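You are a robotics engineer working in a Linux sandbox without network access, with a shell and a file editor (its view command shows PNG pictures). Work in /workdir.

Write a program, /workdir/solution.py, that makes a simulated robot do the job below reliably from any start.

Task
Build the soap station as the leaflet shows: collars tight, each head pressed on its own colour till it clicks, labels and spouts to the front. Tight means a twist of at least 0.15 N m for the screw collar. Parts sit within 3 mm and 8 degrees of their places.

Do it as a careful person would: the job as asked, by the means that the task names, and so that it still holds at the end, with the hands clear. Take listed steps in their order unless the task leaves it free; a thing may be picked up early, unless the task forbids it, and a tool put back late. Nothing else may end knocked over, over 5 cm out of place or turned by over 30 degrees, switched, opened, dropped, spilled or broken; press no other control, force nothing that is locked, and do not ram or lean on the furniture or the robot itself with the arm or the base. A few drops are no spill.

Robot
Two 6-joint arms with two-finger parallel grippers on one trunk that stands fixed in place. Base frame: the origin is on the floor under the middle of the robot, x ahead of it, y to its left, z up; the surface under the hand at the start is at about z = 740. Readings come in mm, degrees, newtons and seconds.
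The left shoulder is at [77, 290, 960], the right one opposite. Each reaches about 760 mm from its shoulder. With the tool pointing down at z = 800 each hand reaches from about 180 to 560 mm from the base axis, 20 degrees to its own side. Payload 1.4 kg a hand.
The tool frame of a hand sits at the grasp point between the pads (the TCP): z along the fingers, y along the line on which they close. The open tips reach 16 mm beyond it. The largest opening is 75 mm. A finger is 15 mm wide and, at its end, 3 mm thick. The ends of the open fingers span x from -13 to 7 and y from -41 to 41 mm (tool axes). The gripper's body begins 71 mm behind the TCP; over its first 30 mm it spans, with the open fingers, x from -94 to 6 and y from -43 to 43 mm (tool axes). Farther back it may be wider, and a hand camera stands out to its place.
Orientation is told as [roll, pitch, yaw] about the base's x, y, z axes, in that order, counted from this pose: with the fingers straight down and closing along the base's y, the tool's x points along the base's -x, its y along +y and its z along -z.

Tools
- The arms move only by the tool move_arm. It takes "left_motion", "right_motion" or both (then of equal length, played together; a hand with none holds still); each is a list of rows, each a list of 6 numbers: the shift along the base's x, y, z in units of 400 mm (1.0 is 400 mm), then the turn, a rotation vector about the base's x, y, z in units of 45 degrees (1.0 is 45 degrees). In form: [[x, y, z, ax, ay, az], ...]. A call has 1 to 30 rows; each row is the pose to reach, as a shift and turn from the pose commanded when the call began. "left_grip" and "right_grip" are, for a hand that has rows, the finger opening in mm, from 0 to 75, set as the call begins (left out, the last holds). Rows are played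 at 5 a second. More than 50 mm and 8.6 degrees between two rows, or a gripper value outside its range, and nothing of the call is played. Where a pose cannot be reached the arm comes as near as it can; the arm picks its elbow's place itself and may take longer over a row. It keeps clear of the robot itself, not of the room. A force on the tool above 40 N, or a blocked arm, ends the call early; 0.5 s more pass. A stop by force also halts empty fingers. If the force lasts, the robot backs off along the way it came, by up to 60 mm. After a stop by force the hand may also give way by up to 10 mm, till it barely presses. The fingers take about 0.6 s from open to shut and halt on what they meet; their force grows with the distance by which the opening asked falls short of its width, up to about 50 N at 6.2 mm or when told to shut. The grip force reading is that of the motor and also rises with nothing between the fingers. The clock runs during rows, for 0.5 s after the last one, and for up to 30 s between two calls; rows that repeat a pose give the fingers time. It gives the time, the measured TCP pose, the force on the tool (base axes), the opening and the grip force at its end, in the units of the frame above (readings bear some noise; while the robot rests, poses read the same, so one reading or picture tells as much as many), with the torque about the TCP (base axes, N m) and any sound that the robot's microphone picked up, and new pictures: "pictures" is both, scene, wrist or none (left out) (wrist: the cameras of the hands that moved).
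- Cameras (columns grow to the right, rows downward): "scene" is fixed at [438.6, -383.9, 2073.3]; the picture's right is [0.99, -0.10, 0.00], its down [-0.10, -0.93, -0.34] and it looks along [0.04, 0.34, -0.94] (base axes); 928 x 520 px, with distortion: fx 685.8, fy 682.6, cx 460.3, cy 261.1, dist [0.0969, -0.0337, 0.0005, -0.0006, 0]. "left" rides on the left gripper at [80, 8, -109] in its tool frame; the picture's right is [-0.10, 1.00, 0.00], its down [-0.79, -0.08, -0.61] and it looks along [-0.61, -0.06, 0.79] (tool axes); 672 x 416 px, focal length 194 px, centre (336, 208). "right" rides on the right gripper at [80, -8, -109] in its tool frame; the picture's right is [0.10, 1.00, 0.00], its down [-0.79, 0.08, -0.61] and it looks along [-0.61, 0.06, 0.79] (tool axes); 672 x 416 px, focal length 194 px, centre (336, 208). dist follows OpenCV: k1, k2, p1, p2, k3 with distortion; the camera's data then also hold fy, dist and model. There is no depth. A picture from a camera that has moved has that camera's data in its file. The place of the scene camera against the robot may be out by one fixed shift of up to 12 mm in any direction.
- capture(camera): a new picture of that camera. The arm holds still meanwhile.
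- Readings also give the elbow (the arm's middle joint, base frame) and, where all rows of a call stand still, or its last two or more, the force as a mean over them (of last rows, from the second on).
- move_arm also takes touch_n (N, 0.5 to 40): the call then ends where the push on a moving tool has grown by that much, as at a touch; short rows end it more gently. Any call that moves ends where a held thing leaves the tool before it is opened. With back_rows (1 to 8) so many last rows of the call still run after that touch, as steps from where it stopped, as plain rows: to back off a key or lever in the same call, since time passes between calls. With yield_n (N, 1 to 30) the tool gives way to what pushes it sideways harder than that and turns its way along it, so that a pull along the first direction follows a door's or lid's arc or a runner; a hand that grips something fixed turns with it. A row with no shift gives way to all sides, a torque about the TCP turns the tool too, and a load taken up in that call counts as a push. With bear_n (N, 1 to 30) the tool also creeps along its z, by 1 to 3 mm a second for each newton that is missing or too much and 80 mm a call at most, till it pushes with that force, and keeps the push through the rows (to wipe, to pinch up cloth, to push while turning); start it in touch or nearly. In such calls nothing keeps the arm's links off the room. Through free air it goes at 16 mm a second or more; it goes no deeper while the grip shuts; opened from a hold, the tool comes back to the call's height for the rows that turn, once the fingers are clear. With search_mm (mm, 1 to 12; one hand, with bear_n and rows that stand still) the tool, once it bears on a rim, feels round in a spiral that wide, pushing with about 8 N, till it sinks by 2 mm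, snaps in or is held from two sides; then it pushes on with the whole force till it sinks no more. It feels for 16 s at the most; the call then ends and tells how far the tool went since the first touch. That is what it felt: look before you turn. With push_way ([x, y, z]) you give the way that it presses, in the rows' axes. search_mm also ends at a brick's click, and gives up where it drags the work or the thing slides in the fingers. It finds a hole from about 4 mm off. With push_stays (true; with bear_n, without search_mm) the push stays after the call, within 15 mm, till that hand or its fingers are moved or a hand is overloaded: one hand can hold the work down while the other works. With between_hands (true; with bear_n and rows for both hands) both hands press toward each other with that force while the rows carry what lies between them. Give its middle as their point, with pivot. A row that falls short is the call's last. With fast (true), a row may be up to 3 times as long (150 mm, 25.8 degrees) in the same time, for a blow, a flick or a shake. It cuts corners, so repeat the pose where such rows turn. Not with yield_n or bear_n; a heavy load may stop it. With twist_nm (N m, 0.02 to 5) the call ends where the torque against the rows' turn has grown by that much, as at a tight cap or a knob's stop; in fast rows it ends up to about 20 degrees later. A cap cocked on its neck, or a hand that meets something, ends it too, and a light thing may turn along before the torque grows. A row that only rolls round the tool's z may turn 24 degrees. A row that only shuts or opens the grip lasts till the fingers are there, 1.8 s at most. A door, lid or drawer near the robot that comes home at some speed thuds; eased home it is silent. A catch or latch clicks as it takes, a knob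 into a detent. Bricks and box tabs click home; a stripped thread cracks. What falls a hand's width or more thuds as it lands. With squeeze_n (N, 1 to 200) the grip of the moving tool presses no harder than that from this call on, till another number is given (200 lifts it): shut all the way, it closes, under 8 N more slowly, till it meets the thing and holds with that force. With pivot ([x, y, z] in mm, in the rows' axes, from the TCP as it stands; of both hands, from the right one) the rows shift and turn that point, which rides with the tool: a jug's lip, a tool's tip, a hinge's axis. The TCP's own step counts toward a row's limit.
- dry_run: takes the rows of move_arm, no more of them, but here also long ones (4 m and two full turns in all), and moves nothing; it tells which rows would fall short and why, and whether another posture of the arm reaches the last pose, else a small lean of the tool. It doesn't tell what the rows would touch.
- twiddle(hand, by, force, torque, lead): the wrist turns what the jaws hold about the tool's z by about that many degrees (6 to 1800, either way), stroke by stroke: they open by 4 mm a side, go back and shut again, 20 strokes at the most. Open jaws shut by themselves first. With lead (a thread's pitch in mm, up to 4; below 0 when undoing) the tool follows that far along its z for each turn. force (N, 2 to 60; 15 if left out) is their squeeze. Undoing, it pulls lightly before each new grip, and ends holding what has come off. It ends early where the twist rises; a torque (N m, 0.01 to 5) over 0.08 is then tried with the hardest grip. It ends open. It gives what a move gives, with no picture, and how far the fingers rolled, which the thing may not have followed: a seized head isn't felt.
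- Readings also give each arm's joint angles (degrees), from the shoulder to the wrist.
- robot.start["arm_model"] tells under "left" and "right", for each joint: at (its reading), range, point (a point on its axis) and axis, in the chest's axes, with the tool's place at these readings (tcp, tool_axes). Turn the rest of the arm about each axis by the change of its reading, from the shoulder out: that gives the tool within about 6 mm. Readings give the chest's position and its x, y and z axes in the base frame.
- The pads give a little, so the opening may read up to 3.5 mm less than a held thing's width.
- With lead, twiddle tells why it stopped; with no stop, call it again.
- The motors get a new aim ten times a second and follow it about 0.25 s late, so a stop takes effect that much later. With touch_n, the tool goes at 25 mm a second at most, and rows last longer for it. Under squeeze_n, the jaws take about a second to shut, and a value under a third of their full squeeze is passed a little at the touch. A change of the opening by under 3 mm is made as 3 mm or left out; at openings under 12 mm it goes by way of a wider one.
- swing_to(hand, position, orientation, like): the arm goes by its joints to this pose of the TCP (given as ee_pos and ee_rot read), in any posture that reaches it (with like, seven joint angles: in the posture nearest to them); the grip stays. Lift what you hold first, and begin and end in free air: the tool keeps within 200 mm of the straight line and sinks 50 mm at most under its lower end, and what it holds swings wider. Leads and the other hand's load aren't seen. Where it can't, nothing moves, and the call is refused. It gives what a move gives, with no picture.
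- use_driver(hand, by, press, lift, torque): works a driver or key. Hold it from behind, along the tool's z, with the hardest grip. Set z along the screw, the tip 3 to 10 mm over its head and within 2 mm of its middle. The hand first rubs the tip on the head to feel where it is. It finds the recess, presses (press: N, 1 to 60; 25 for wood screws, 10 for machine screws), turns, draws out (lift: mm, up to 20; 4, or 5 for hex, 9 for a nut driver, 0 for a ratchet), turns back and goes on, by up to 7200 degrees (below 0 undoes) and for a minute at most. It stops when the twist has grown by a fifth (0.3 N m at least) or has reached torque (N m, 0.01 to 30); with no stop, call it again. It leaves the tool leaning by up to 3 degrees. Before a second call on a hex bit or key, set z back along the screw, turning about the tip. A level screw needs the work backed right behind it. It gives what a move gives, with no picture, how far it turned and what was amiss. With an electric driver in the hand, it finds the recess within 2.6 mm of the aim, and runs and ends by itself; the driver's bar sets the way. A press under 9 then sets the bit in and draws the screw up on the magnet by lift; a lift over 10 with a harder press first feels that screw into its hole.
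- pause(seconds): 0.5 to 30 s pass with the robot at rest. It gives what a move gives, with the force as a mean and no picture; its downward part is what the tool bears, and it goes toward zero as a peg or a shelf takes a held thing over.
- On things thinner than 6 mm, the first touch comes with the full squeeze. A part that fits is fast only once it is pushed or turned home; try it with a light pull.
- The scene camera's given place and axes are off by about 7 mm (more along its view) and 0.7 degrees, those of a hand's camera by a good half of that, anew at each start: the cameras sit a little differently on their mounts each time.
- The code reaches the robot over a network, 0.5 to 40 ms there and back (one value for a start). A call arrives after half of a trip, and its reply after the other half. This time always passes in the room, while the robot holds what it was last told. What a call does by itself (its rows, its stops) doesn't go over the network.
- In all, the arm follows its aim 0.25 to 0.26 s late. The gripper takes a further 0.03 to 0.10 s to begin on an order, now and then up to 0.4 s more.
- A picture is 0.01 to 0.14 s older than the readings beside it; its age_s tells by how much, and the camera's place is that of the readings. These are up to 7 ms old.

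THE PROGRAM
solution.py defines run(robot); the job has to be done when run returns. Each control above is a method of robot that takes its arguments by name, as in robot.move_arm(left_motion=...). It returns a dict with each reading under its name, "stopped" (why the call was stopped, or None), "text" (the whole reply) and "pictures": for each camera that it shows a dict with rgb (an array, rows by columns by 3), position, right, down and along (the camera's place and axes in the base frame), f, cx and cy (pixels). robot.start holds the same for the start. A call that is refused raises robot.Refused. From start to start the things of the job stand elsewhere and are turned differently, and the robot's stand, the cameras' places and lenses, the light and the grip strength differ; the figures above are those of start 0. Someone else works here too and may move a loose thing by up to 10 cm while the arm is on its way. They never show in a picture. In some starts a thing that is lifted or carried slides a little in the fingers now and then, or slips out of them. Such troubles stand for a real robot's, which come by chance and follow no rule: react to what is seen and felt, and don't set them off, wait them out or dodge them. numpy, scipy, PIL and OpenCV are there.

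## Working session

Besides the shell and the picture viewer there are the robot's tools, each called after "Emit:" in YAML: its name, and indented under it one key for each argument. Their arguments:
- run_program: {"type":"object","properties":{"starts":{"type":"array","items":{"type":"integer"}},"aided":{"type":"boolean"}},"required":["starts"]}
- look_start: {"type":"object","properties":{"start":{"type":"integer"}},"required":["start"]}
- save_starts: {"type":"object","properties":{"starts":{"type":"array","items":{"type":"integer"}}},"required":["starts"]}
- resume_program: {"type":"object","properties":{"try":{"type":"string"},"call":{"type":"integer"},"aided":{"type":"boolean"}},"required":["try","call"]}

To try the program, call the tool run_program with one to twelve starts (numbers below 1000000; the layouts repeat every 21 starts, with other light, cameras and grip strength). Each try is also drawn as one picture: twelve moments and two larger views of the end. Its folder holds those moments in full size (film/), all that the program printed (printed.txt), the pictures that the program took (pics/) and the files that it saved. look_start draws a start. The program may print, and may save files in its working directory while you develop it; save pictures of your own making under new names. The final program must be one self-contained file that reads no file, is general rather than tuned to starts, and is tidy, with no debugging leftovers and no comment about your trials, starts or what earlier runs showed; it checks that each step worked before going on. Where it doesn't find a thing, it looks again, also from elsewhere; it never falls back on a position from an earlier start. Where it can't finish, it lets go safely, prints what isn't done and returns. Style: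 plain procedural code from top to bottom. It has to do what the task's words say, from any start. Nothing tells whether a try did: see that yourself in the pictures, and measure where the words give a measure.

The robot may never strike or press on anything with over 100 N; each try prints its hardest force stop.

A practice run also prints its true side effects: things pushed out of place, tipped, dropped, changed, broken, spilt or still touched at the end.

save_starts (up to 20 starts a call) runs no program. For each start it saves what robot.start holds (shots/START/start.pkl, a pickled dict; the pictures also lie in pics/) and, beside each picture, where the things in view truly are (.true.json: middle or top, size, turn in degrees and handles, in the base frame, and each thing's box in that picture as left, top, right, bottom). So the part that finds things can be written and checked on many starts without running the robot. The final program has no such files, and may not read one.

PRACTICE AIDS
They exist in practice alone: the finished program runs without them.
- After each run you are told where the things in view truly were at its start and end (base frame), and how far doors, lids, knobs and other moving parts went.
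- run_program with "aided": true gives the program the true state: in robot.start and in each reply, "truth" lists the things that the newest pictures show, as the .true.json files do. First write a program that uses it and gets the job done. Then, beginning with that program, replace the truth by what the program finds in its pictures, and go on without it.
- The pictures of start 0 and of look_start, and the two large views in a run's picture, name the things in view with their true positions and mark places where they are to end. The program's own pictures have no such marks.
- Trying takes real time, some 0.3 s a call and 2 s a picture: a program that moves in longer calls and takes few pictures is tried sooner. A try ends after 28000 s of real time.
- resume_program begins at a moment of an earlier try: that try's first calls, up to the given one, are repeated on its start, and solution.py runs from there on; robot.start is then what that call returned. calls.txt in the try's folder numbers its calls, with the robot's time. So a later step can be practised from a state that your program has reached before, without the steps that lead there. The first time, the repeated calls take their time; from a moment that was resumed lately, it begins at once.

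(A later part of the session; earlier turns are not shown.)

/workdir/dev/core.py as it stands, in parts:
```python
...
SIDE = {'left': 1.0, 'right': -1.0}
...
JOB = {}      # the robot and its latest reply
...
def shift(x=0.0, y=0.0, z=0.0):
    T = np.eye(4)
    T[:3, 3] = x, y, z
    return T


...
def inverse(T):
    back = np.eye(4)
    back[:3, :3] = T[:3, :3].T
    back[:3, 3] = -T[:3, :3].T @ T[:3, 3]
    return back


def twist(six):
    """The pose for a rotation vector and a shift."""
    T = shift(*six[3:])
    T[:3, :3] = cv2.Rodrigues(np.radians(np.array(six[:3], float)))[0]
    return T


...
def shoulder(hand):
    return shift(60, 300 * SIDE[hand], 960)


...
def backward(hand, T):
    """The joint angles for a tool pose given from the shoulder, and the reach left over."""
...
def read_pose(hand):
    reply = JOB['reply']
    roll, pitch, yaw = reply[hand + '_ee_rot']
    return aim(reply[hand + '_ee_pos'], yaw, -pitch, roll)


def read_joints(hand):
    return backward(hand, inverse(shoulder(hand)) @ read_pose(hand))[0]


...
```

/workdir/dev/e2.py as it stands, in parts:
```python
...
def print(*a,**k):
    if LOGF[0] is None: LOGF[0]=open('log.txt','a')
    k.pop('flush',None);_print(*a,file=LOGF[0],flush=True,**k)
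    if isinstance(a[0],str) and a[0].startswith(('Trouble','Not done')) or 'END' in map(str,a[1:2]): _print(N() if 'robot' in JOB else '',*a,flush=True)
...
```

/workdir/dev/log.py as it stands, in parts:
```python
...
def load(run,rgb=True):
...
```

```bash
cd /workdir && cat src/60_plan.py; cat dev/e2.py dev/e1.py dev/aid.py dev/log.py tmp/lg.sh tmp/d6.py
```

```text
# ---------------------------------------------------------------- choosing a grip

LEANS = (0, 10, -10, 20, -20, 30, -30, 40, -40, 50, 60, 70, 78, 85)
LIFT = dict(bottle=70, bar=45, insert=108, collar=35, head=35)      # straight up from where it is taken
HOVER = dict(bottle=36, bar=42, insert=104, collar=60, head=40)     # where it is lined up, above its seat
ENTRY = dict(bottle=27, bar=31, insert=32, collar=32, head=13)      # just short of the narrow part of the way
SHORT = dict(bottle=0, bar=12, insert=0, collar=10, head=0)         # where it is let go


def lifted(T, by):
    """A pose raised straight up or, close to the robot's stand, up and away from it."""
    return shift(0.8 * by * (T[0, 3] < 215), 0, by) @ T


def grip_at(point, yaw, lean, width, cost=0.0, floor=None, skew=0, tilt=0):
    """A way to take a thing: the tool's pose on it before the fingers shut, and once they hold it.

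    With a floor, the fingertips come down to that height. Fingers that shut askew turn the thing square to them.
    """
    T = shift(*point) @ turn('x', tilt) @ aim((0, 0, 0), yaw, lean) @ shift(z=-8)
    if floor is not None:
        T = raised(T, floor - moved(T, [(-7, 0, 17), (7.5, 0, 17)])[:, 2].min())
    return dict(pose=shift(*point) @ turn('z', skew) @ inverse(shift(*point)) @ T, held=T, width=width, skew=skew, tilt=tilt,
                opening=min(75.0, width + 16 + abs(skew) * 0.6),
                cost=cost + 0.1 * abs(lean) + 0.8 * abs(skew) + 0.8 * abs(tilt))


def grips(kind):
    """The ways to take a thing that stands upright, in its own axes."""
    around, origin = range(0, 360, 15), (0, 0, 0)
    if kind == 'bottle':
        return ([grip_at((0, 0, 68), yaw, lean, 48) for yaw in range(0, 360, 90) for lean in LEANS]
                + [grip_at(origin, yaw, lean, 24, 5, 93.5) for yaw in around for lean in LEANS])
    if kind == 'bar':
        return [grip_at((x, 0, 0), yaw, lean, 42, abs(x) / 3 + 10 * (floor > 0), floor, skew, tilt)
                for x in (0, -25, 25) for yaw in (0, 180) for skew in (0, -10, 10, -18, 18, -26, 26)
                for lean in (0, 15, -15, 30, -30, 38, 45, 50) for floor, tilt in ((-5, 0), (3, 0), (0.5, -16), (0.5, 16))]
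    if kind == 'insert':
        return [grip_at(origin, yaw, lean, 13, 0, 4.5) for yaw in range(0, 360, 10) for lean in LEANS]
    if kind == 'collar':
        return [grip_at(origin, yaw, lean, 33, 0, 4.5) for yaw in around for lean in LEANS[:11]]
    return [grip_at(origin, yaw, lean, 27, abs(wrapped(yaw - 90, 180)) / 15, 4.5) for yaw in around
            for lean in LEANS[:11] if abs(wrapped(yaw - 90, 180)) <= 45]


def reach_cost(hand, T, lift):
    least = min(leeway(hand, T), leeway(hand, lifted(T, lift)))
    return 0.02 * max(0, 22 - least) ** 2 if least > 1.5 else math.inf


def room_cost(hand, thing, pose, grasp, lift, opening):
    """How cramped the hand is on a thing at this pose, and on the way up."""
    points, *higher = (moved(lifted(pose @ grasp, up), hand_points(hand, opening)) for up in (0, lift / 2, lift))
    palm = points[:len(PALM_SKINS[hand])]
    least = min(palm[:, 2].min() - TABLE - 5, *(clearance(some, [thing['name']]) for some in (points, *higher)))
    if least < 2.5 or points[:, 2].min() < TABLE + 2.5 or gap_to(points, pose, BULK[thing['kind']]) < 1.5:
        return math.inf
    return 0.15 * max(0, 12 - least) ** 2


def grip_cost(hand, thing, pose, grip, use):
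    """How awkward a grip is to 'take', to 'leave' or to 'fit' a thing at this pose; infinite if it can't be used."""
    kind = thing['kind']
    low, high = (SHORT[kind], HOVER[kind]) if use == 'fit' else (0, LIFT[kind])
    grasp, opening = (grip['pose'], grip['opening']) if use == 'take' else (grip['held'], grip['width'] + 10)
    cost = reach_cost(hand, raised(pose @ grasp, low), high - low)
    if cost < math.inf:
        cost += room_cost(hand, thing, raised(pose, low), grasp, high - low, opening)
    if cost < math.inf and use == 'take' and grip['skew']:
        turned = moved(pose @ grasp @ inverse(grip['held']), thing['skin'])
        cost += math.inf if clearance(turned, [thing['name'], 'rest']) < 8 else 0
    if kind == 'bar' and use == 'fit':   # it lies askew in a tilted hand, and hides the holder from one that leans far
        cost += 3 * abs(grip['tilt']) + 1.5 * max(0, slant(grasp @ DOWN) - 28)
    return cost


def goals_like(thing, goal):
    """The poses in which a thing is as good as at this goal."""
    period = dict(bar=180, insert=10, collar=15).get(thing['kind'], 360)
    return [goal @ turn('z', yaw) for yaw in range(0, 360, period)]


def usable(thing, poses, use, among=None):
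    """(cost, hand, number of the grip, pose) for the grips that work on a thing at any of these poses, best first.

    An earlier result may name the grips to choose among. A grip that is like one tried before counts as worse.
    """
    found, costs = [], {}
    choices = list(itertools.product(SIDE, range(len(GRIPS[thing['kind']]))))
    if among:
        choices = list(dict.fromkeys(item[1:3] for item in among))[:100]
    for (hand, number), pose in itertools.product(choices, poses):
        grip = GRIPS[thing['kind']][number]
        T = pose @ grip['pose' if use == 'take' else 'held']
        key = hand, grip['width'], (np.round(T, 3) + 0.0).tobytes()
        if key not in costs:
            costs[key] = grip_cost(hand, thing, pose, grip, use) + 4 * sum(
                hand == other and np.linalg.norm(untwist(inverse(T) @ tried)[:3]) < 25 for other, tried in thing['tried'])
        if costs[key] < math.inf:
            found.append((costs[key] + grip['cost'] / 2, hand, number, pose))
    return sorted(found, key=lambda item: item[0])


def carries(thing, takes, puts):
    """The plans that join a way of taking a thing to a way of putting it, best first."""
    ends = {}
    for cost, hand, number, goal in puts:
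        ends.setdefault((hand, number), []).append((cost, goal))
    plans = [dict(cost=cost + more + np.linalg.norm(untwist(inverse(start) @ goal)[:3]) / 400, hand=hand, number=number,
                  grip=GRIPS[thing['kind']][number], start=start, goal=goal)
             for cost, hand, number, start in takes for more, goal in ends.get((hand, number), ())]
    return sorted(plans, key=lambda plan: plan['cost'])


def can_approach(hand, thing, T, opening):
    """Whether there is a way to a tool pose on a thing. Near the robot's own body, the robot is asked."""
    way = route(hand, tool(hand), lifted(T, LIFT[thing['kind']]), opening)
    near = gap_to(moved(T, hand_points(hand, opening)), np.eye(4), BULK['stand']) < 60
    return way is not None and not (near and meets_body(hand, way + [T]))


def has_way(thing, plan):
    hand, kind, grip = plan['hand'], thing['kind'], plan['grip']
    T = plan['start'] @ grip['pose']
    if not can_approach(hand, thing, T, grip['opening']):
        return False
    thing['hand'] = hand
    way = route(hand, lifted(T, LIFT[kind]), raised(plan['goal'] @ grip['held'], HOVER[kind]),
                grip['width'], moved(inverse(grip['held']), thing['skin']), kind in ('bottle', 'bar'))
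    thing['hand'] = None
    return way is not None


def first_with_way(thing, plans):
    """The first of these plans that can be carried out, trying each tool pose once and only so many."""
    failed = []
    for plan in plans:
        T = plan['start'] @ plan['grip']['pose']
        if len(failed) < 12 and not any(np.allclose(T, other, atol=0.01) for other in failed):
            if has_way(thing, plan):
                return plan
            failed.append(T)
    return None


def free_spots(thing):
    """For each of a few places where a thing can be set down, the poses that it may have there.

    They lie among the other things, and so on the table. The bar is laid on the bottles' necks, between its holes.
    """
    if thing['kind'] == 'bar':
        return [[THINGS['holder']['pose'] @ shift(x, 0, FLOOR + NECK_TOP) @ turn('z', yaw)
                 for x in (-PITCH / 2, PITCH / 2) for yaw in (0, 180)]]
    known = np.array([other['last'][:2, 3] for other in THINGS.values() if other['kind'] not in ('stand', 'leaflet')])
    sides = ConvexHull(np.vstack([known, JOB['places']])).equations
    spots = []
    for x, y in itertools.product(range(260, 640, 20), range(-440, 441, 20)):
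        if (sides @ (x, y, 1)).max() < 10:
            room = min(gap_to(np.array([(x, y, TABLE + z) for z in (5, 110)]), other['pose'], BULK[other['kind']])
                       for other in THINGS.values() if other is not thing and other['pose'] is not None)
            spots.append((min(room, 110) - abs(math.hypot(x - 60, abs(y) - 300) - 380) / 8, x, y))
    chosen = []
    for _, x, y in sorted(spots, reverse=True):
        if all(math.dist((x, y), other) > 90 for other in chosen):
            chosen.append((x, y))
    return [[pose for pose in (shift(x, y, TABLE) @ turn('z', yaw) @ RESTS[thing['kind']][0] for yaw in range(0, 360, 30))
             if clearance(moved(pose, thing['skin']), [thing['name']]) > 15] for x, y in chosen[:6]]


def plan_relay(thing, takes, puts):
    """The best plan for setting a thing down such that it can then be carried to its goal, or None."""
    best = None
    for poses in free_spots(thing):
        onward = {id(plan['start']): plan['cost'] for plan in carries(thing, usable(thing, poses, 'take', puts), puts)[::-1]}
        plans = [dict(plan, cost=plan['cost'] + onward[id(plan['goal'])], relay=True)
                 for plan in carries(thing, takes, usable(thing, poses, 'leave', takes)) if id(plan['goal']) in onward]
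        plan = first_with_way(thing, sorted(plans, key=lambda plan: plan['cost']))
        if plan and (best is None or plan['cost'] < best['cost']):
            best = plan
        if best and best['cost'] < takes[0][0] + puts[0][0] + 6:
            break
    return best


def plan_carry(thing, goal):
    """How to bring a thing to its goal: straight there or, where that is awkward, first to a better place."""
    takes, puts = usable(thing, [thing['pose']], 'take'), usable(thing, goals_like(thing, goal), 'fit')
    if not takes or not puts:
        return None
    plan = first_with_way(thing, carries(thing, takes, puts))
    needed = plan is None or front_in_doubt(thing)
    if needed or (plan['cost'] > takes[0][0] + puts[0][0] + 15 and thing['kind'] != 'insert'):
        relay = plan_relay(thing, takes, puts)
        if relay and (needed or relay['cost'] + 8 < plan['cost']):
            return relay
    return plan


GRIPS = {kind: grips(kind) for kind in LIFT}
# development wrappers: logging, snapshots, resuming
import pickle,json,glob
RESUME=json.load(open('/workdir/tmp/resume.json')) if os.path.exists('/workdir/tmp/resume.json') else {}
_print=print;LOGF=[None]
def print(*a,**k):
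    if LOGF[0] is None: LOGF[0]=open('log.txt','a')
    k.pop('flush',None);_print(*a,file=LOGF[0],flush=True,**k)
    if isinstance(a[0],str) and a[0].startswith(('Trouble','Not done')) or 'END' in map(str,a[1:2]): _print(N() if 'robot' in JOB else '',*a,flush=True)
def N(): return JOB['robot'].n+JOB.get('n0',0)
def truth_of(kind_name,near=None):
    ts=[t for t in JOB.get('truth',[]) if kind_name in t['name']]
    return min(ts,key=lambda t:np.linalg.norm(np.subtract(t['centre'],near))) if ts else None
TN=dict(bottle='bottle',bar='locking bar',insert='pump insert',collar='collar',head='pump head')
_look=look
def look(hand):
    pic=JOB['robot'].capture(camera=hand);v=make_view(hand,pic['pictures'][hand]);v['n']=N()
    if 'truth' in pic:
        JOB['truth']=pic['truth'];h=truth_of('station holder',(0,0,0))
        if h: JOB['H']=shift(*h['centre'][:2],740)@turn('z',h['yaw'])
        th=JOB.get('part')
        if th and 'H' in JOB and not JOB.get('quiet'):
            t=truth_of(TN[th['kind']],tool(hand)[:3,3])
            if t: print(f"    {N()} TRUE {t['name']} on holder",moved(inverse(JOB['H']),t['centre'])[:2],'foot',t['foot_top_z'][0]-740,'yaw',round(wrapped(t['yaw']-heading(JOB['H']))),'tilt',t['tilt'],flush=True)
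    return v
_send=send
def send(hand,commands,may_stop=False,**o):
    try: return _send(hand,commands,may_stop,**o)
    finally:
        r=JOB['reply']
        if JOB.get('loud') or r['stopped'] or r.get('heard') or 'out of reach' in r['text']:
            T=true_pose(hand,backward(hand,inverse(shoulder(hand))@ARMS[hand]['command'])[0],ARMS[hand]['errors']);p=tool(hand)
            print(f"      {N()} z {p[2,3]-740:.1f} lag",-shortfall(hand,T)[3:]+ARMS[hand]['trim'][3:],'yaw',round(as_polar(hand,p)[3]),'F',r[hand+'_contact_force'],'Mz',r[hand+'_torque'][2],'op',r[hand+'_opening'],r['stopped'] or '',r.get('heard') or '','OOR' if 'out of reach' in r['text'] else '',flush=True)
def traced(name,loud=None,quiet=None,show=lambda *a:''):
    f=globals()[name]
    def g(*a,**k):
        old=JOB.get('loud'),JOB.get('quiet'),VERBOSE[0];t0=time.process_time()
        if loud is not None: JOB['loud']=loud
        if quiet is not None: JOB['quiet']=quiet;VERBOSE[0]=not quiet
        print(f'{N()} {name}',show(*a),flush=True)
        try: return f(*a,**k)
        finally: JOB['loud'],JOB['quiet'],VERBOSE[0]=old
    globals()[name]=g
def _show_take(hand,thing,grip):
    JOB['part']=thing;return f"{hand} {thing['name']} w{grip['width']} {as_polar(hand,thing['pose']@grip['pose'])} in thing {as_polar('left',shoulder('left')@shift(300)@grip['pose'])[3:]}"
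traced('take',show=_show_take);traced('survey',quiet=True);traced('search',quiet=True,show=lambda t:t['name']);traced('take_stock',quiet=True)
traced('lower',loud=True);traced('push_down',loud=True);traced('press',show=lambda t,s:t['name']);traced('tighten',loud=True);traced('line_up',loud=False,show=lambda h,s:as_polar(h,THINGS['holder']['pose']@s@ARMS[h]['grasp']));traced('check');traced('set_down');traced('let_go',loud=False)
traced('make_sure_of_front',quiet=True,show=lambda t,v:t['name']);traced('check_label',quiet=True)
_see_station=see_station
def see_station(view,*a):
    st,d=_see_station(view,*a)
    if view['held']:
        P=inverse(st)@camera(view)@inverse(view['grasp']@ARMS[view['hand']]['mount']);msg=''
        th=THINGS[view['held']];t=truth_of(TN[th['kind']],tool(view['hand'])[:3,3]) if 'H' in JOB else None
        if t:
            c=corners_of(th['shape']);e=moved(P,(c.min(0)+c.max(0))/2)-moved(inverse(JOB['H']),t['centre'])
            a=heading(inverse(st)@tool(view['hand'])@DOWN);msg=f"ERR {th['kind']} {moved(turn('z',-a),e)} lean {as_polar(view['hand'],tool(view['hand']))[4]:.0f}"
        print('    EST',view['held'],P[:3,3],round(heading(P),1),msg)
    return st,d
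_see_held=see_held
def see_held(view,*a):
    _see_held(view,*a)
    print('    HELD z',round((tool(view['hand'])@inverse(view['grasp']))[2,3]-740,1))
_recover=recover
def recover():
    if JOB.get('saved')==N(): return _recover()
    JOB['saved']=N();pickle.dump((ARMS,THINGS,{},JOB['places']),open(f'state_{N():04d}.pkl','wb'));print(N(),'state',round(JOB['reply']['time_s']),'s cpu',round(time.process_time()),flush=True)
    _recover()
_run=run
def run(robot):
    robot=Log(robot)
    if RESUME and robot.start['time_s']>1:
        A,T,R,P=pickle.load(open(f"/workdir/{RESUME['try']}/state_{RESUME['call']:04d}.pkl",'rb'));ARMS.update(A);THINGS.update(T)
        for a in A.values(): a.setdefault('shut',False)
        for t in T.values():
            for k,v in dict(tried=[],seen=True,fast=True,clicked=False,turned=0,votes=np.array([9.,0,0,0])).items(): t.setdefault(k,v)
        JOB.update(robot=robot,reply=robot.start,places=P,n0=RESUME['call']);fresh()
        global survey,begin
        survey=lambda:None;begin=lambda r:None
    if 'EXPERIMENT' in globals(): return EXPERIMENT(robot)
    _run(robot);print(N(),'END',round(JOB['reply']['time_s']),'s; fitted',len(group(THINGS['holder']))-1)
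def pieces_of(thing,T): return [(T,p) for p in thing['shape']]
def fresh():
    for n,t in list(THINGS.items()):
        u=add_thing(n,t['kind'],t['pose'],t['colour']);t.update(shape=u['shape'],skin=u['skin']);THINGS[n]=t
def save_state(name):
    import pickle;pickle.dump((ARMS,THINGS,JOB['robot'].n),open('/workdir/tmp/'+name+'.pkl','wb'))
def load_state(robot,name):
    import pickle;A,T,n=pickle.load(open('/workdir/tmp/'+name+'.pkl','rb'));ARMS.update(A);THINGS.update(T);JOB.update(robot=robot,reply=robot.start);fresh()
_fit_things=fit_things
VERBOSE=[True]
def fit_things(view,members,guess,doubt,**o):
    r=_fit_things(view,members,guess,doubt,**o)
    if VERBOSE[0]:
        names=[t['name'] for t,_ in members]
        print('   ',view.get('n'),'fit',names[0],len(names),round(r['share'],2),round(r['length']),untwist(inverse(guess)@r['pose']),flush=True)
        view.setdefault('items',[]).append(([(r['in_camera']@P,p) for t,P in members for p in t['shape']],surroundings(view,names)))
        overlay(view,view['items'],f"{view['n']:03d}")
    return r
import sys,os,time;sys.path.insert(0,'/workdir/dev')
from log import Log
np.set_printoptions(precision=1,suppress=True,linewidth=170)
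COL={'soap':'purple','lotion':'orange','gel':'teal'}
def from_truth(ts):
    k=dict(insert=0,collar=0,head=0)
    for t in ts:
        n=t['name'];T=shift(*t['centre'][:2],t['foot_top_z'][0])@turn('z',t['yaw'])
        if n=='soap station holder': add_thing('holder','holder',T)
        elif n=='locking bar': add_thing('bar','bar',T)
        elif n=='pump holder': add_thing('block','block',T)
        elif 'bottle' in n: c=COL[n.split()[0]];add_thing(c+' bottle','bottle',T,c)
        elif n=='pump insert': k['insert']+=1;add_thing(f"insert {k['insert']}",'insert',raised(T,95.5))
        elif n=='screw collar': k['collar']+=1;add_thing(f"collar {k['collar']}",'collar',T)
        elif n=='pump head': c=COLOURS[k['head']];k['head']+=1;add_thing(c+' head','head',T@shift(y=13.2),c)
def say(tag,hand,T=None):
    r=JOB['reply'];e=''
    if T is not None: row=as_row(T,tool(hand));e=f'err {row[:3]*400} {row[3:]*45}'
    print(JOB['robot'].n,tag,e,'F',r[hand+'_contact_force'],'M',r[hand+'_torque'],'op',r[hand+'_opening'],r[hand+'_grasp_force'],r['stopped'] or '',{k:v for k,v in r.items() if not k.startswith(('left_','right_','chest','pictures','text','stopped','truth','time_s'))} or '',flush=True)
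def overlay(view,items,name,sc=2.5):
    im=np.clip(view['tones'][...,0]*190,0,255).astype(np.uint8)
    im=view['rgb'][:,:,::-1] if 'rgb' in view else np.dstack([im]*3)
    im=cv2.resize(np.ascontiguousarray(im[:300,120:560]),None,fx=sc,fy=sc,interpolation=cv2.INTER_CUBIC)
    for k,(own,others) in enumerate(items):
        for u in outline(view,own,others)['pixels']: cv2.circle(im,tuple(np.round(((u-[120,0]+.5)*sc-.5)*16).astype(int)),12,[(0,255,0),(255,255,0),(0,0,255)][k%3],-1,cv2.LINE_AA,4)
    os.makedirs('ov',exist_ok=True);cv2.imwrite(f'ov/{name}.jpg',im)
_make_view=make_view
def make_view(hand,picture):
    return dict(_make_view(hand,picture),rgb=picture['rgb'],n=getattr(JOB.get('robot'),'n',0))
def saved_truth(s):
    import json;ts={}
    for c in('scene','left','right'):
        for t in json.load(open(f'/workdir/shots/{s}/pics/000_{c}.true.json'))['things']: ts[t['name'],tuple(t['centre'])]=t
    from_truth(ts.values())
_say=say
def say(tag,hand,T=None):
    JOB['reply']={k:v for k,v in JOB['reply'].items() if 'allow a turn' not in k};_say(tag,hand,T)
import os,pickle,time,numpy as np,cv2
class Log:
    "dev wrapper: records each call and reply in calls.pkl"
    def __init__(s,robot):
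        s.r=robot;s.start=robot.start;s.Refused=robot.Refused;os.makedirs('im',exist_ok=True);s.f=open('calls.pkl','wb');s.n=0
        s.dump('start',{},robot.start)
    def dump(s,name,kw,rep):
        rep=dict(rep)
        for c,p in rep.get('pictures',{}).items(): cv2.imwrite(f'im/{s.n:03d}_{c}.png',p['rgb'][:,:,::-1],[cv2.IMWRITE_PNG_COMPRESSION,1])
        rep['pictures']={c:{k:v for k,v in p.items() if k!='rgb'} for c,p in rep.get('pictures',{}).items()}
        pickle.dump((s.n,name,kw,rep),s.f);s.f.flush()
    def __getattr__(s,name):
        def f(**kw):
            rep=getattr(s.r,name)(**kw);s.n+=1;s.dump(name,kw,rep);return rep
        return f
def load(run,rgb=True):
    out=[]
    with open(run+'/calls.pkl','rb') as f:
        while True:
            try: c=pickle.load(f)
            except EOFError: break
            if rgb:
                for cam,p in c[3]['pictures'].items():
                    im=cv2.imread(f'{run}/im/{c[0]:03d}_{cam}.png')
                    if im is not None: p['rgb']=im[:,:,::-1].copy()
            out.append(c)
    return out
#!/bin/bash
# lg.sh run from to : log lines between two call numbers, without the step-by-step lines unless LOUD=1
awk -v a=$2 -v b=$3 -v loud=${LOUD:-0} '{ if ($1 ~ /^[0-9]+$/) n=$1; if (n>=a && n<=b && (loud==1 || $2!="z" || $0 ~ /stopped|snap|thud|OOR/)) print substr($0,1,170)}' runs/$1/log.txt
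exec(open('/workdir/dev/off.py').read())
import glob
def state(run,n):
    f=[x for x in sorted(glob.glob(f'{run}/state_*.pkl')) if int(x[-8:-4])<=n][-1]
    A,T,R,P=pickle.load(open(f,'rb'));ARMS.update(A);THINGS.clear();THINGS.update(T);JOB['places']=P
if __name__=='__main__':
  run='runs/027_start81';C=load(run);ims=[];VERBOSE[0]=False
  for n in (79,149):
    state(run,n-1);v=view_at(C,n,'left');th=THINGS['bar']
    for sl,sw in ((9,(.3,1.5)),(21,(1,4))):
        r=fit_things(v,group(th),th['pose'],on_table(th['pose'],4,4),slide=sl,sway=sw);print(n,r['share'],r['length'],untwist(inverse(th['pose'])@r['pose']))
        ims.append(drawn(v,[(pieces_of(th,r['in_camera']),surroundings(v,['bar'])),(pieces_of(th,inverse(camera(v))@th['pose']),surroundings(v,['bar']))],(0,0,672,300),1.15))
  montage(ims,2,'tmp/m.png')
```

```bash
cd /workdir && cat dev/off.py; cat > tmp/blk.py <<'E'
import sys;exec(open('/workdir/tmp/d6.py').read().split("if __name__")[0])
run,n=sys.argv[1],int(sys.argv[2])
C=load('runs/'+run,rgb=False)
for c in C[n-3:n+2]:
    r=c[3];print(c[0],c[1],{k:(len(v) if isinstance(v,list) else v) for k,v in c[2].items()},r.get('stopped'))
    for h in SIDE:
        if h+'_ee_pos' in r and (h+'_motion' in c[2]): print('   ',h,r[h+'_ee_pos'],r[h+'_ee_rot'],r[h+'_joint angles'] if h+'_joint angles' in r else '',r[h+'_elbow'],r[h+'_contact_force'])
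print(C[n][3]['text'][:900])
for h in SIDE:
    if h+'_motion' in C[n][2]:
        p=C[n-1][3]; 
        for c in C[:n][::-1]:
            if h+'_ee_pos' in c[3]: p=c[3];break
        print(np.array(C[n][2][h+'_motion'])*[400,400,400,45,45,45])
E
python tmp/blk.py 032_start116 85; python tmp/blk.py 032_start111 277; tmp/lg.sh 032_start116 0 90 | head -20
```

```text
"offline helpers"
import sys,pickle,types;sys.path.insert(0,'/workdir/dev');sys.path.insert(0,'/workdir/tmp')
exec(open('/workdir/dev/core.py').read());exec(open('/workdir/dev/aid.py').read());exec(open('/workdir/dev/e1.py').read())
from log import load
from m import montage
def view_at(C,n,h):
    k=max(i for i in range(n+1) if h+'_ee_pos' in C[i][3]);JOB['reply']=C[k][3];return dict(make_view(h,C[n][3]['pictures'][h]),n=n)
def drawn(view,items,box=(120,0,560,300),sc=2,gamma=.7):
    x0,y0,x1,y1=box
    im=cv2.resize(np.ascontiguousarray((255*(view['rgb'][y0:y1,x0:x1,::-1]/255)**gamma).astype(np.uint8)),None,fx=sc,fy=sc,interpolation=cv2.INTER_CUBIC)
    for k,(own,others) in enumerate(items):
        for u in outline(view,own,others)['pixels']: cv2.circle(im,tuple(np.round(((u-[x0,y0]+.5)*sc-.5)*16).astype(int)),14,[(0,255,0),(255,255,0),(0,0,255)][k%3],-1,cv2.LINE_AA,4)
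    return im
82 move_arm {'left_motion': 18} None
    left [291.7, 438.8, 999.2] [2.2, -0.8, 29.9] [-29.6, 8.6, 0.0, 90.9, 79.7, 92.2, 0.4] [112.0, 329.1, 1220.9] [-2.9, -1.7, -2.6]
83 move_arm {'right_motion': 15, 'right_grip': 75.0} None
    right [617.8, -154.6, 922.3] [10.0, -56.1, -46.0] [24.1, 45.3, 0.0, 67.1, 28.7, 135.2, 48.0] [249.9, -215.1, 1146.0] [-7.8, -4.4, -0.4]
84 capture {'camera': 'right'} None
85 move_arm {'right_motion': 10, 'right_grip': 75.0} stopped in row 10 (right hand): the arm was blocked; the commanded pose is now the measured one
    right [759.1, -252.7, 945.6] [-7.7, -63.4, 28.3] [0.6, 65.0, 0.0, 33.9, 18.7, 73.0, -12.6] [318.8, -297.0, 1071.0] [-11.7, 0.3, -0.4]
86 move_arm {'right_motion': 17} None
    right [308.9, -439.9, 993.1] [1.5, -5.0, -28.2] [-30.0, 7.9, 0.0, 92.5, 74.6, 88.4, -1.7] [108.8, -328.1, 1221.0] [4.0, -1.5, 0.9]
time_s: 157.2
left_ee_pos: [291.8, 438.4, 999.3]
left_ee_rot: [2.2, -0.8, 29.9]
left_contact_force: [-0.2, -0.8, -0.9]
left_torque: [0.01, 0.01, -0.01]
left_opening: 75.0
left_grasp_force: 0.1
left_joint angles: [-29.6, 8.6, 0.0, 90.9, 79.8, 92.2, 0.3]
left_elbow: [112.0, 329.1, 1220.9]
right_ee_pos: [759.1, -252.7, 945.6]
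right_ee_rot: [-7.7, -63.4, 28.3]
right_contact_force: [-11.7, 0.3, -0.4]
right_torque: [0.01, -0.09, -0.02]
right_opening: 75.0
right_grasp_force: 0.1
right_joint angles: [0.6, 65.0, 0.0, 33.9, 18.7, 73.0, -12.6]
right_elbow: [318.8, -297.0, 1071.0]
right joints allow a turn about the tool's z of: [130.0, -100.0]
chest position: [-0.2, 0.2, 959.9]
chest axes: [[1.0, 0.0, 0.0], [0.0, 1.0, 0.0], [0.0, 0.0, 1.0]]
stops so far: 1
stopped in row 10 (right hand): the arm was blocked; the commanded pose is now the measured one
[[  7.8  -2.7   2.5  -0.2  -0.4   4.1]
 [ 16.9  -7.6   3.9  -0.7  -0.7   7.9]
 [ 34.8 -18.1   6.3  -1.9  -1.3  15.4]
 [ 52.5 -29.2   8.2  -3.1  -1.8  22.8]
 [ 69.8 -41.1   9.6  -4.3  -2.3  30.2]
 [ 86.8 -53.7  10.4  -5.5  -2.7  37.6]
 [103.4 -67.   10.8  -6.7  -3.   45. ]
 [119.6 -81.   10.6  -7.8  -3.3  52.4]
 [127.5 -88.3  10.3  -8.3  -3.4  56.1]
 [135.1 -95.7   9.9  -8.8  -3.5  59.8]]
274 move_arm {'left_motion': 6, 'squeeze_n': 50, 'left_grip': 0.0} None
    left [593.4, 99.6, 770.1] [-4.7, 30.3, 84.5] [8.3, 79.6, 0.0, 34.1, 59.3, 60.1, 96.0] [336.9, 258.9, 1007.8] [7.3, -0.5, 2.1]
275 move_arm {'left_motion': 6} None
    left [593.7, 100.3, 814.1] [-4.8, 30.3, 84.4] [8.3, 76.1, 0.0, 31.1, 65.7, 60.1, 95.9] [332.9, 260.0, 1022.9] [-8.0, -0.2, -1.0]
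276 capture {'camera': 'left'} None
277 move_arm {'left_motion': 8} stopped in row 8 (left hand): the arm was blocked; the commanded pose is now the measured one
    left [420.3, 128.4, 932.4] [-2.1, 29.8, 99.8] [9.1, 14.4, 0.0, 110.0, 42.9, 62.7, 112.6] [144.9, 286.2, 1216.0] [-0.1, 0.3, 0.2]
278 move_arm {'left_motion': 8} None
    left [600.1, 99.4, 818.3] [-7.4, 29.9, 82.9] [8.4, 75.3, 0.0, 31.8, 63.6, 60.6, 95.7] [332.0, 260.1, 1026.7] [-6.2, 1.0, 1.0]
time_s: 462.9
left_ee_pos: [420.3, 128.4, 932.4]
left_ee_rot: [-2.1, 29.8, 99.8]
left_contact_force: [-0.1, 0.3, 0.2]
left_torque: [-0.01, 0.08, -0.07]
left_opening: 41.5
left_grasp_force: 54.3
left_joint angles: [9.1, 14.4, 0.0, 110.0, 42.9, 62.7, 112.6]
left_elbow: [144.9, 286.2, 1216.0]
right_ee_pos: [294.9, -437.3, 1000.6]
right_ee_rot: [-2.1, -2.1, -27.8]
right_contact_force: [-0.4, -0.2, -0.2]
right_torque: [-0.03, -0.01, 0.0]
right_opening: 75.0
right_grasp_force: 0.0
right_joint angles: [-28.9, 7.8, 0.0, 91.3, 78.8, 92.1, -1.0]
right_elbow: [109.0, -326.9, 1222.1]
left joints allow a turn about the tool's z of: [240.0, 0.0]
chest position: [-0.0, -0.0, 959.8]
chest axes: [[1.0, 0.0, 0.0], [0.0, 1.0, 0.0], [0.0, 0.0, 1.0]]
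stops so far: 1
stopped in row 8 (left hand): the arm was blocked; the commanded pose is now the measured one
[[   0.6    0.7   13.6    0.3   -0.     0.1]
 [   0.4    0.8   28.6    0.3   -0.     0.1]
 [ -32.7    3.6   47.1    0.2    0.1    2.9]
 [ -66.6    7.8   65.5   -0.     0.2    5.7]
 [-100.4   13.2   83.9   -0.2    0.3    8.5]
 [-134.2   19.9  102.4   -0.4    0.4   11.4]
 [-151.    23.7  111.6   -0.5    0.4   12.8]
 [-167.7   27.8  120.8   -0.6    0.5   14.2]]
0 survey 
37 make_sure_of_front holder
37 make_sure_of_front purple bottle
41 make_sure_of_front orange bottle
41 make_sure_of_front teal bottle
41 search collar 3
      85 z 178.4 lag [0. 0. 0.] yaw 18 F [-11.7, 0.3, -0.4] Mz -0.02 op 75.0 stopped in row 10 (right hand): the arm was blocked; the commanded pose is now the measured o
Not done: the right hand was stopped: stopped in row 10 (right hand): the arm was blocked; the commanded pose is now the measured one, and the steps after it are left
86 END 161 s; fitted 0
```

```bash
cd /workdir && cat > tmp/js.py <<'E'
import sys;exec(open('/workdir/tmp/d6.py').read().split("if __name__")[0])
rows=[]
for run in sorted(glob.glob('runs/03[012]_*')):
    C=load(run,rgb=False);last={}
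    for c in C:
        r=c[3]
        for h in SIDE:
            k=h+'_motion'
            if c[1]=='move_arm' and k in c[2] and h in last and len(c[2][k])>=5:
                JOB['reply']=last[h];T0=read_pose(h);qs=[read_joints(h)]
                for row in c[2][k]:
                    T=shift(*(T0[:3,3]+np.array(row[:3])*400))@twist(np.r_[np.array(row[3:])*45,0,0,0])@shift(*-T0[:3,3])@T0
                    qs.append(backward(h,inverse(shoulder(h))@T)[0])
                d=np.abs(np.diff(qs,axis=0))
                rows.append((d.max(),d[-2:].max(),run[5:],c[0],d.max(0),d[-1],r['time_s']-last[h]['time_s'],len(d),r['stopped']))
        for h in SIDE:
            if h+'_ee_pos' in r: last[h]=r
rows.sort(key=lambda x:-x[0]);print(len(rows))
for i,x in enumerate(rows):
    if i<14 or (x[-1] and 'blocked' in x[-1]): print(i,round(x[0],1),round(x[1],1),*x[2:6],round(x[6],1),x[7],str(x[8])[:50])
E
python tmp/js.py
```

```text
3131
0 35.0 4.9 032_start111 277 [ 0.3 20.  35.  16.8  0.4  3.6] [0.1 4.9 4.3 0.1 0.2 1.5] 2.9 8 stopped in row 8 (left hand): the arm was blocked;
1 29.2 29.2 030_start84 260 [ 4.9  9.1 17.4 29.2  5.9 24.4] [ 2.5  1.7  6.6 29.2  2.  24.4] 5.0 19 None
2 25.0 25.0 030_start91 81 [ 3.9  8.2 14.5 25.  10.8 24.4] [ 0.7  4.1  4.8 10.8  1.3 11. ] 5.1 21 None
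3 23.2 2.6 031_start108 343 [ 3.6 12.5 23.2 10.6  1.8  2.4] [1.8 2.2 2.5 0.1 0.9 1.2] 2.9 11 None
4 22.8 6.1 030_start84 249 [ 2.9 12.4 22.8 11.2  2.9  0.8] [0.  1.6 1.1 2.7 0.  0. ] 5.4 15 None
5 22.6 3.1 032_start111 705 [ 3.5 12.3 22.6 12.   2.2  3.6] [0.  0.3 0.9 1.2 0.  0. ] 3.5 14 None
6 22.5 11.0 031_start112 79 [ 4.2  5.7 10.7 21.4  9.9 22.5] [ 1.4  2.5  1.8  8.6  1.3 10. ] 4.9 20 None
7 22.2 5.8 032_start106 108 [ 4.7 11.3 22.2 13.4  3.7  2.9] [0.  0.5 4.4 3.9 0.  0. ] 5.5 11 None
8 20.8 2.2 030_start84 615 [ 4.3 11.  20.8  8.3  1.6  2.5] [2.2 0.5 0.1 1.  0.7 1.3] 4.2 17 None
9 20.1 4.8 031_start108 210 [ 1.4 12.7 20.1 11.5  2.6  6.7] [0.8 4.3 4.3 1.4 1.5 2.9] 2.3 8 None
10 19.5 3.5 030_start84 187 [ 2.1 10.6 19.5  8.9  1.5  0.5] [0.9 2.7 3.3 0.6 0.8 0.3] 2.9 10 None
11 19.2 3.3 030_start84 689 [ 5.3 10.2 19.2  9.5  1.6  9. ] [1.7 1.9 1.8 0.5 0.1 3.3] 5.2 20 None
12 19.2 8.4 031_start112 167 [ 0.4 11.6 19.2  7.2  0.8  1.3] [0.1 4.1 3.8 0.7 0.5 0.7] 2.6 9 None
13 19.0 3.3 030_start91 101 [ 3.8  7.4 14.1 19.   7.4 18.7] [0.  0.4 2.7 3.1 0.  0. ] 7.5 14 None
190 10.6 10.6 032_start116 85 [ 3.1  5.4 10.6  7.   8.5  9.4] [ 1.4  5.4 10.6  6.   4.1  3.2] 3.2 10 stopped in row 10 (right hand): the arm was blocke
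```

```bash
cd /workdir && ls runs/032_start116 runs/032_start116/film; cat runs/032_start116/printed.txt | tail -5; python - <<'E'
import json
for t in json.load(open('/workdir/shots/11/pics/000_scene.true.json'))['things']: print(t['name'],t['centre'],t.get('yaw'))
E
python - <<'E'
import sys;sys.path.insert(0,'/workdir/dev')
import cv2,glob,numpy as np
a=cv2.imread('/workdir/shots/11/pics/000_scene.png');b=cv2.imread('/workdir/runs/032_start116/im/084_right.png')
b=cv2.resize(b,(928,574));cv2.imwrite('/workdir/tmp/m.png',np.vstack([a,b]))
E
```

```text
runs/032_start116:
calls.pkl
calls.txt
film
film.png
im
log.txt
pics
printed.txt
solution.py

runs/032_start116/film:
00_0s.png
01_15s.png
02_23s.png
03_37s.png
04_48s.png
05_84s.png
06_90s.png
07_106s.png
08_121s.png
09_136s.png
10_146s.png
11_161s.png
85 Not done: the right hand was stopped: stopped in row 10 (right hand): the arm was blocked; the commanded pose is now the measured one, and the steps after it are left
86 86 END 161 s; fitted 0
soap station holder [440.0, 32.0, 799.0] -99.0
locking bar [558.0, 52.0, 757.0] -94.0
soap bottle [558.0, 251.0, 799.0] 138.0
pump insert [536.0, -216.0, 808.0] -94.0
lotion bottle [565.0, 346.0, 799.0] -158.0
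pump insert [531.0, -275.0, 808.0] -94.0
gel bottle [551.0, 425.0, 799.0] -66.0
pump insert [526.0, -335.0, 808.0] -94.0
screw collar [350.0, -155.0, 749.0] -101.0
pump head [435.0, 255.0, 749.0] 131.0
screw collar [537.0, -147.0, 749.0] 10.0
pump head [414.0, 355.0, 749.0] -63.0
screw collar [434.0, -212.0, 749.0] -94.0
pump head [439.0, 474.0, 749.0] 12.0
pump holder [531.0, -275.0, 790.0] -94.0
```

View /workdir/tmp/m.png

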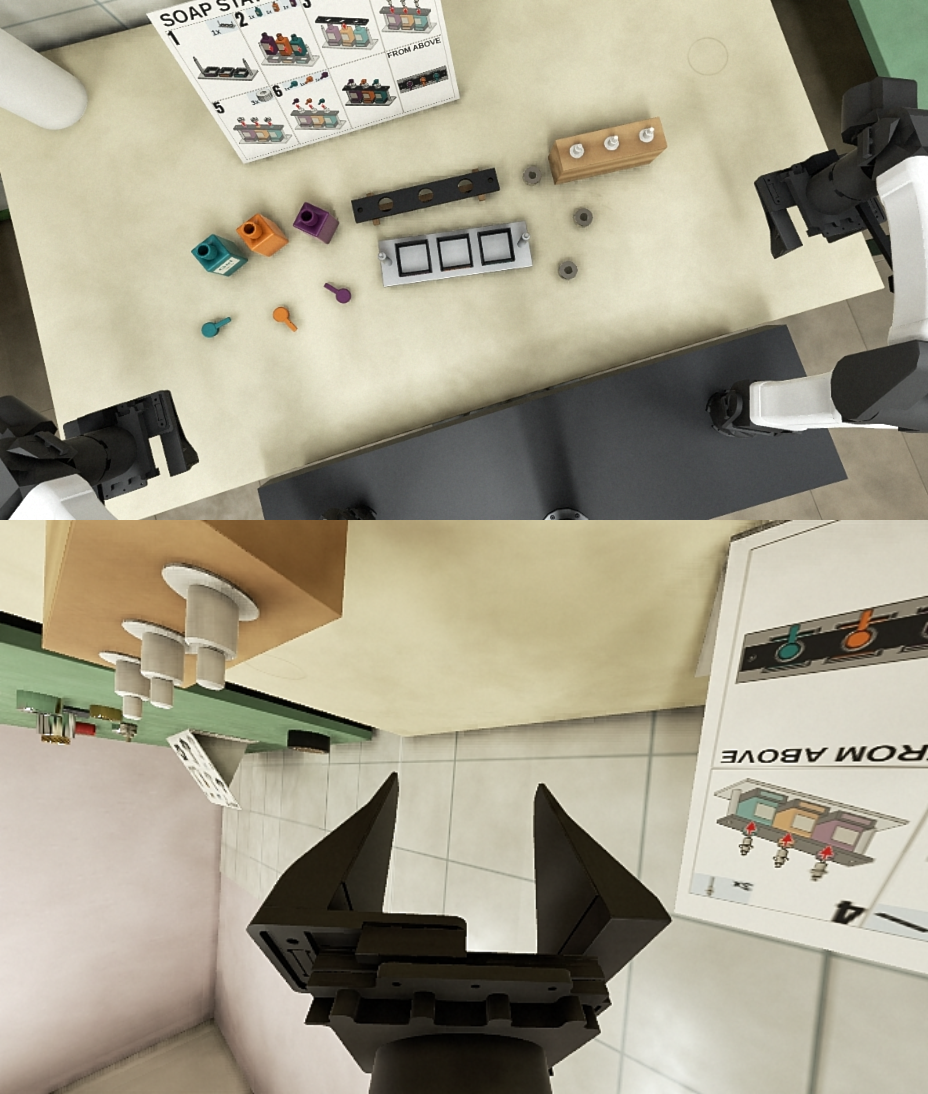

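```bash
cd /workdir && cat tmp/sv.py | head -60; cat tmp/ev.py | head -70
```

```text
exec(open('/workdir/dev/off.py').read());VERBOSE[0]=False
import glob,lay
RUNS=sorted(glob.glob('/workdir/runs/022_*'))
def opened(run):
    C=load(run);begin(types.SimpleNamespace(start=C[0][3]))
    views=[view_at(C,n,c[2]['camera']) for n,c in enumerate(C) if c[1]=='capture' and c[2]['camera']!='scene']
    s=int(run.split('start')[1]);ts=[]
    for t in C[0][3].get('truth',[])+lay.things(s%21):
        if not any(u['name']==t['name'] and np.linalg.norm(np.subtract(u['centre'],t['centre']))<8 for u in ts): ts.append(t)
    return C,views,ts
def true_poses(ts):
    keep=dict(THINGS);THINGS.clear();from_truth(ts);out=dict(THINGS);THINGS.clear();THINGS.update(keep);return out
def calibrated(run,things=True):
    C,views,ts=opened(run);L,R,T=pickle.load(open('/workdir/tmp/cal22.pkl','rb'))[run]
    ARMS['left'].update(L);ARMS['right'].update(R)
    if 'block' not in T:
        P=[T[f'insert {i}'][2] for i in (1,2,3)];d=max((a[:2,3]-b[:2,3] for a in P for b in P),key=np.linalg.norm)
        T['block']=('block',None,shift(*np.mean([p[:2,3] for p in P],0),740)@turn('z',math.degrees(math.atan2(d[1],d[0]))))
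    for n,(k,c,p) in T.items():
        if things or n=='holder': add_thing(n,k,p,c)
    return views,T
"replay the estimation of take + line_up on logged pictures; error of the held part against the station"
exec(open('/workdir/tmp/d6.py').read().split('if __name__')[0])
import re
VERBOSE[0]=False;LAST=[9];fit_things=_fit_things
TN=dict(bottle='bottle',bar='locking bar',insert='pump insert',collar='collar',head='pump head')
def episodes(run):
    C=load(run);L=open(run+'/log.txt').read();eps=[]
    marks=[(int(m[1]),m[2],m[3]) for m in re.finditer(r"^(\d+) (take|line_up|lower|state|set_down) (.*)",L,re.M)]
    for i,(n0,what,rest) in enumerate(marks):
        if what!='take' or i+2>=len(marks) or marks[i+1][1]!='line_up' or marks[i+2][1]!='lower': continue
        m=re.match(r"(\w+) (.*) w",rest);hand,name=m[1],m[2];n1,n2=marks[i+1][0],marks[i+2][0]
        ns=[n for n in range(n0+1,n1) if C[n][2].get(hand+'_grip')==0]
        if len(ns)!=1 or 'bar' in name and abs(wrapped(float(re.findall(r"[-\d.]+",rest.split('in thing')[1])[0]),180))>0.7: continue
        caps=lambda a,b:[n for n in range(a+1,b+1) if C[n][1]=='capture']
        state(run,n0)
        for t in THINGS.values(): t.setdefault('tried',[])
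        if name not in THINGS or THINGS[name]['pose'] is None: continue
        H=[t for n in range(n2) for t in C[n][3].get('truth',[]) if 'station holder' in t['name']][-1]
        slim=lambda n:dict(C[n][3],pictures={hand:C[n][3]['pictures'][hand]})
        rd=lambda n:C[max(i for i in range(n+1) if hand+'_ee_pos' in C[i][3])][3]
        eps.append(dict(run=run,n=n0,hand=hand,name=name,state=pickle.dumps((ARMS,THINGS)),H=H,before=[(rd(n),slim(n)) for n in caps(n0,ns[0])],shut=C[ns[0]][3],
                        held=[(rd(n),slim(n)) for n in caps(ns[0],n1)],line=[(rd(n),slim(n)) for n in caps(n1,n2)]))
    return eps
def true_seat(ts,H,seat,thing):
    below=dict(insert='bottle',collar='pump insert',head='screw collar').get(thing['kind'],'none');p=seat[:3,3].copy()
    for t in ts:
        c=moved(inverse(H),t['centre'])
        if below in t['name'] and math.dist(c[:2],p[:2])<5: p[:2]=c[:2]
    return p
def replay(e):
    A,T=pickle.loads(e['state']);ARMS.update(A);THINGS.clear();THINGS.update(T);fresh();hand=e['hand'];thing=THINGS[e['name']];arm=ARMS[hand]
    def V(x): JOB['reply']=x[0];return make_view(hand,x[1]['pictures'][hand])
    view=V(e['before'][0]);pose,doubt=see_loose(view,thing,thing['pose'],first_doubt(view,thing),slide=12)
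    for x in e['before'][1:]: pose,doubt=see_loose(V(x),thing,pose,doubt)
    dz=pose[2,3]-thing['pose'][2,3];JOB['reply']=e['shut'];g=inverse(pose)@tool(hand);off=inverse(g)[1,3]+0
    mid=moved(inverse(g),(0,0,g[2,3]))[1];arm.update(held=thing['name'],grasp=g@shift(y=mid));thing.update(hand=hand)
    for x in e['held']: see_held(V(x))
    st=d=None
    for x in e['line'][:LAST[0]]:
        view=V(x);see_held(view);st,d=see_station(view,st,d)
    P=inverse(st)@camera(view)@inverse(view['grasp']@arm['mount']);H=shift(*e['H']['centre'][:2],740)@turn('z',e['H']['yaw'])
    ts=[t for t in x[1]['truth'] if TN[thing['kind']] in t['name']];t=min(ts,key=lambda t:np.linalg.norm(t['centre']-tool(hand)[:3,3]))
    c=corners_of(thing['shape']);err=moved(P,(c.min(0)+c.max(0))/2)-moved(inverse(H),t['centre'])
    if thing['kind']!='bar':
        seat=shift(75*round(P[0,3]/75),0,SEATS[thing['kind']]);err2=err-moved(inverse(st),see_place(view,st,seat)[:3,3])+true_seat(x[1]['truth'],H,seat,thing)
    else: err2=err
    a=heading(inverse(st)@tool(hand)@DOWN)
    return np.r_[moved(turn('z',-a),err),moved(turn('z',-a),err2)[:2],dz,as_polar(hand,tool(hand))[4]]
if 'first_doubt' not in globals():
  def first_doubt(view,thing):
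    eye = inverse(thing['pose']) @ camera(view)
    return on_table(thing['pose'], 4, 3) + spread((0.3, 0.3, 0.3, 1, 1, 1), eye)+ spread((0, 0, 0, 0, 0, 2), inverse(upright(thing['pose'], 0)) @ thing['pose'])
def report(E,kinds=('bottle','bar','insert','collar','head'),full=False):
    R={}
    for e in E:
        k=e['name'].split()[-1] if not e['name'][-1].isdigit() else e['name'].split()[0]
        if k not in kinds: continue
        try: r=replay(e)
        except Trouble as t: print('   ',e['run'],e['n'],t);continue
        if np.abs(r[:3]).max()<20: R.setdefault(k,[]).append(r)
        if full: print('   ',e['run'][-8:],e['n'],e['name'],r)
    with np.printoptions(precision=2):
      for k,r in R.items(): r=np.array(r)[:,:6];print(f'{k:7s}{len(r):3d} mean',r.mean(0),'sd',r.std(0),'max',np.abs(r).max(0),flush=True)
def patched(*subs):
    src=open('/workdir/dev/core.py').read()
    for a,b in subs: assert a in src,a;src=src.replace(a,b)
    keep={k:globals()[k] for k in('JOB','ARMS','THINGS','make_view')};exec(src,globals());globals().update(keep)
if __name__=='__main__':
    if sys.argv[1]=='make':
        old=pickle.load(open('tmp/eps.pkl','rb')) if os.path.exists('tmp/eps.pkl') else []
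```

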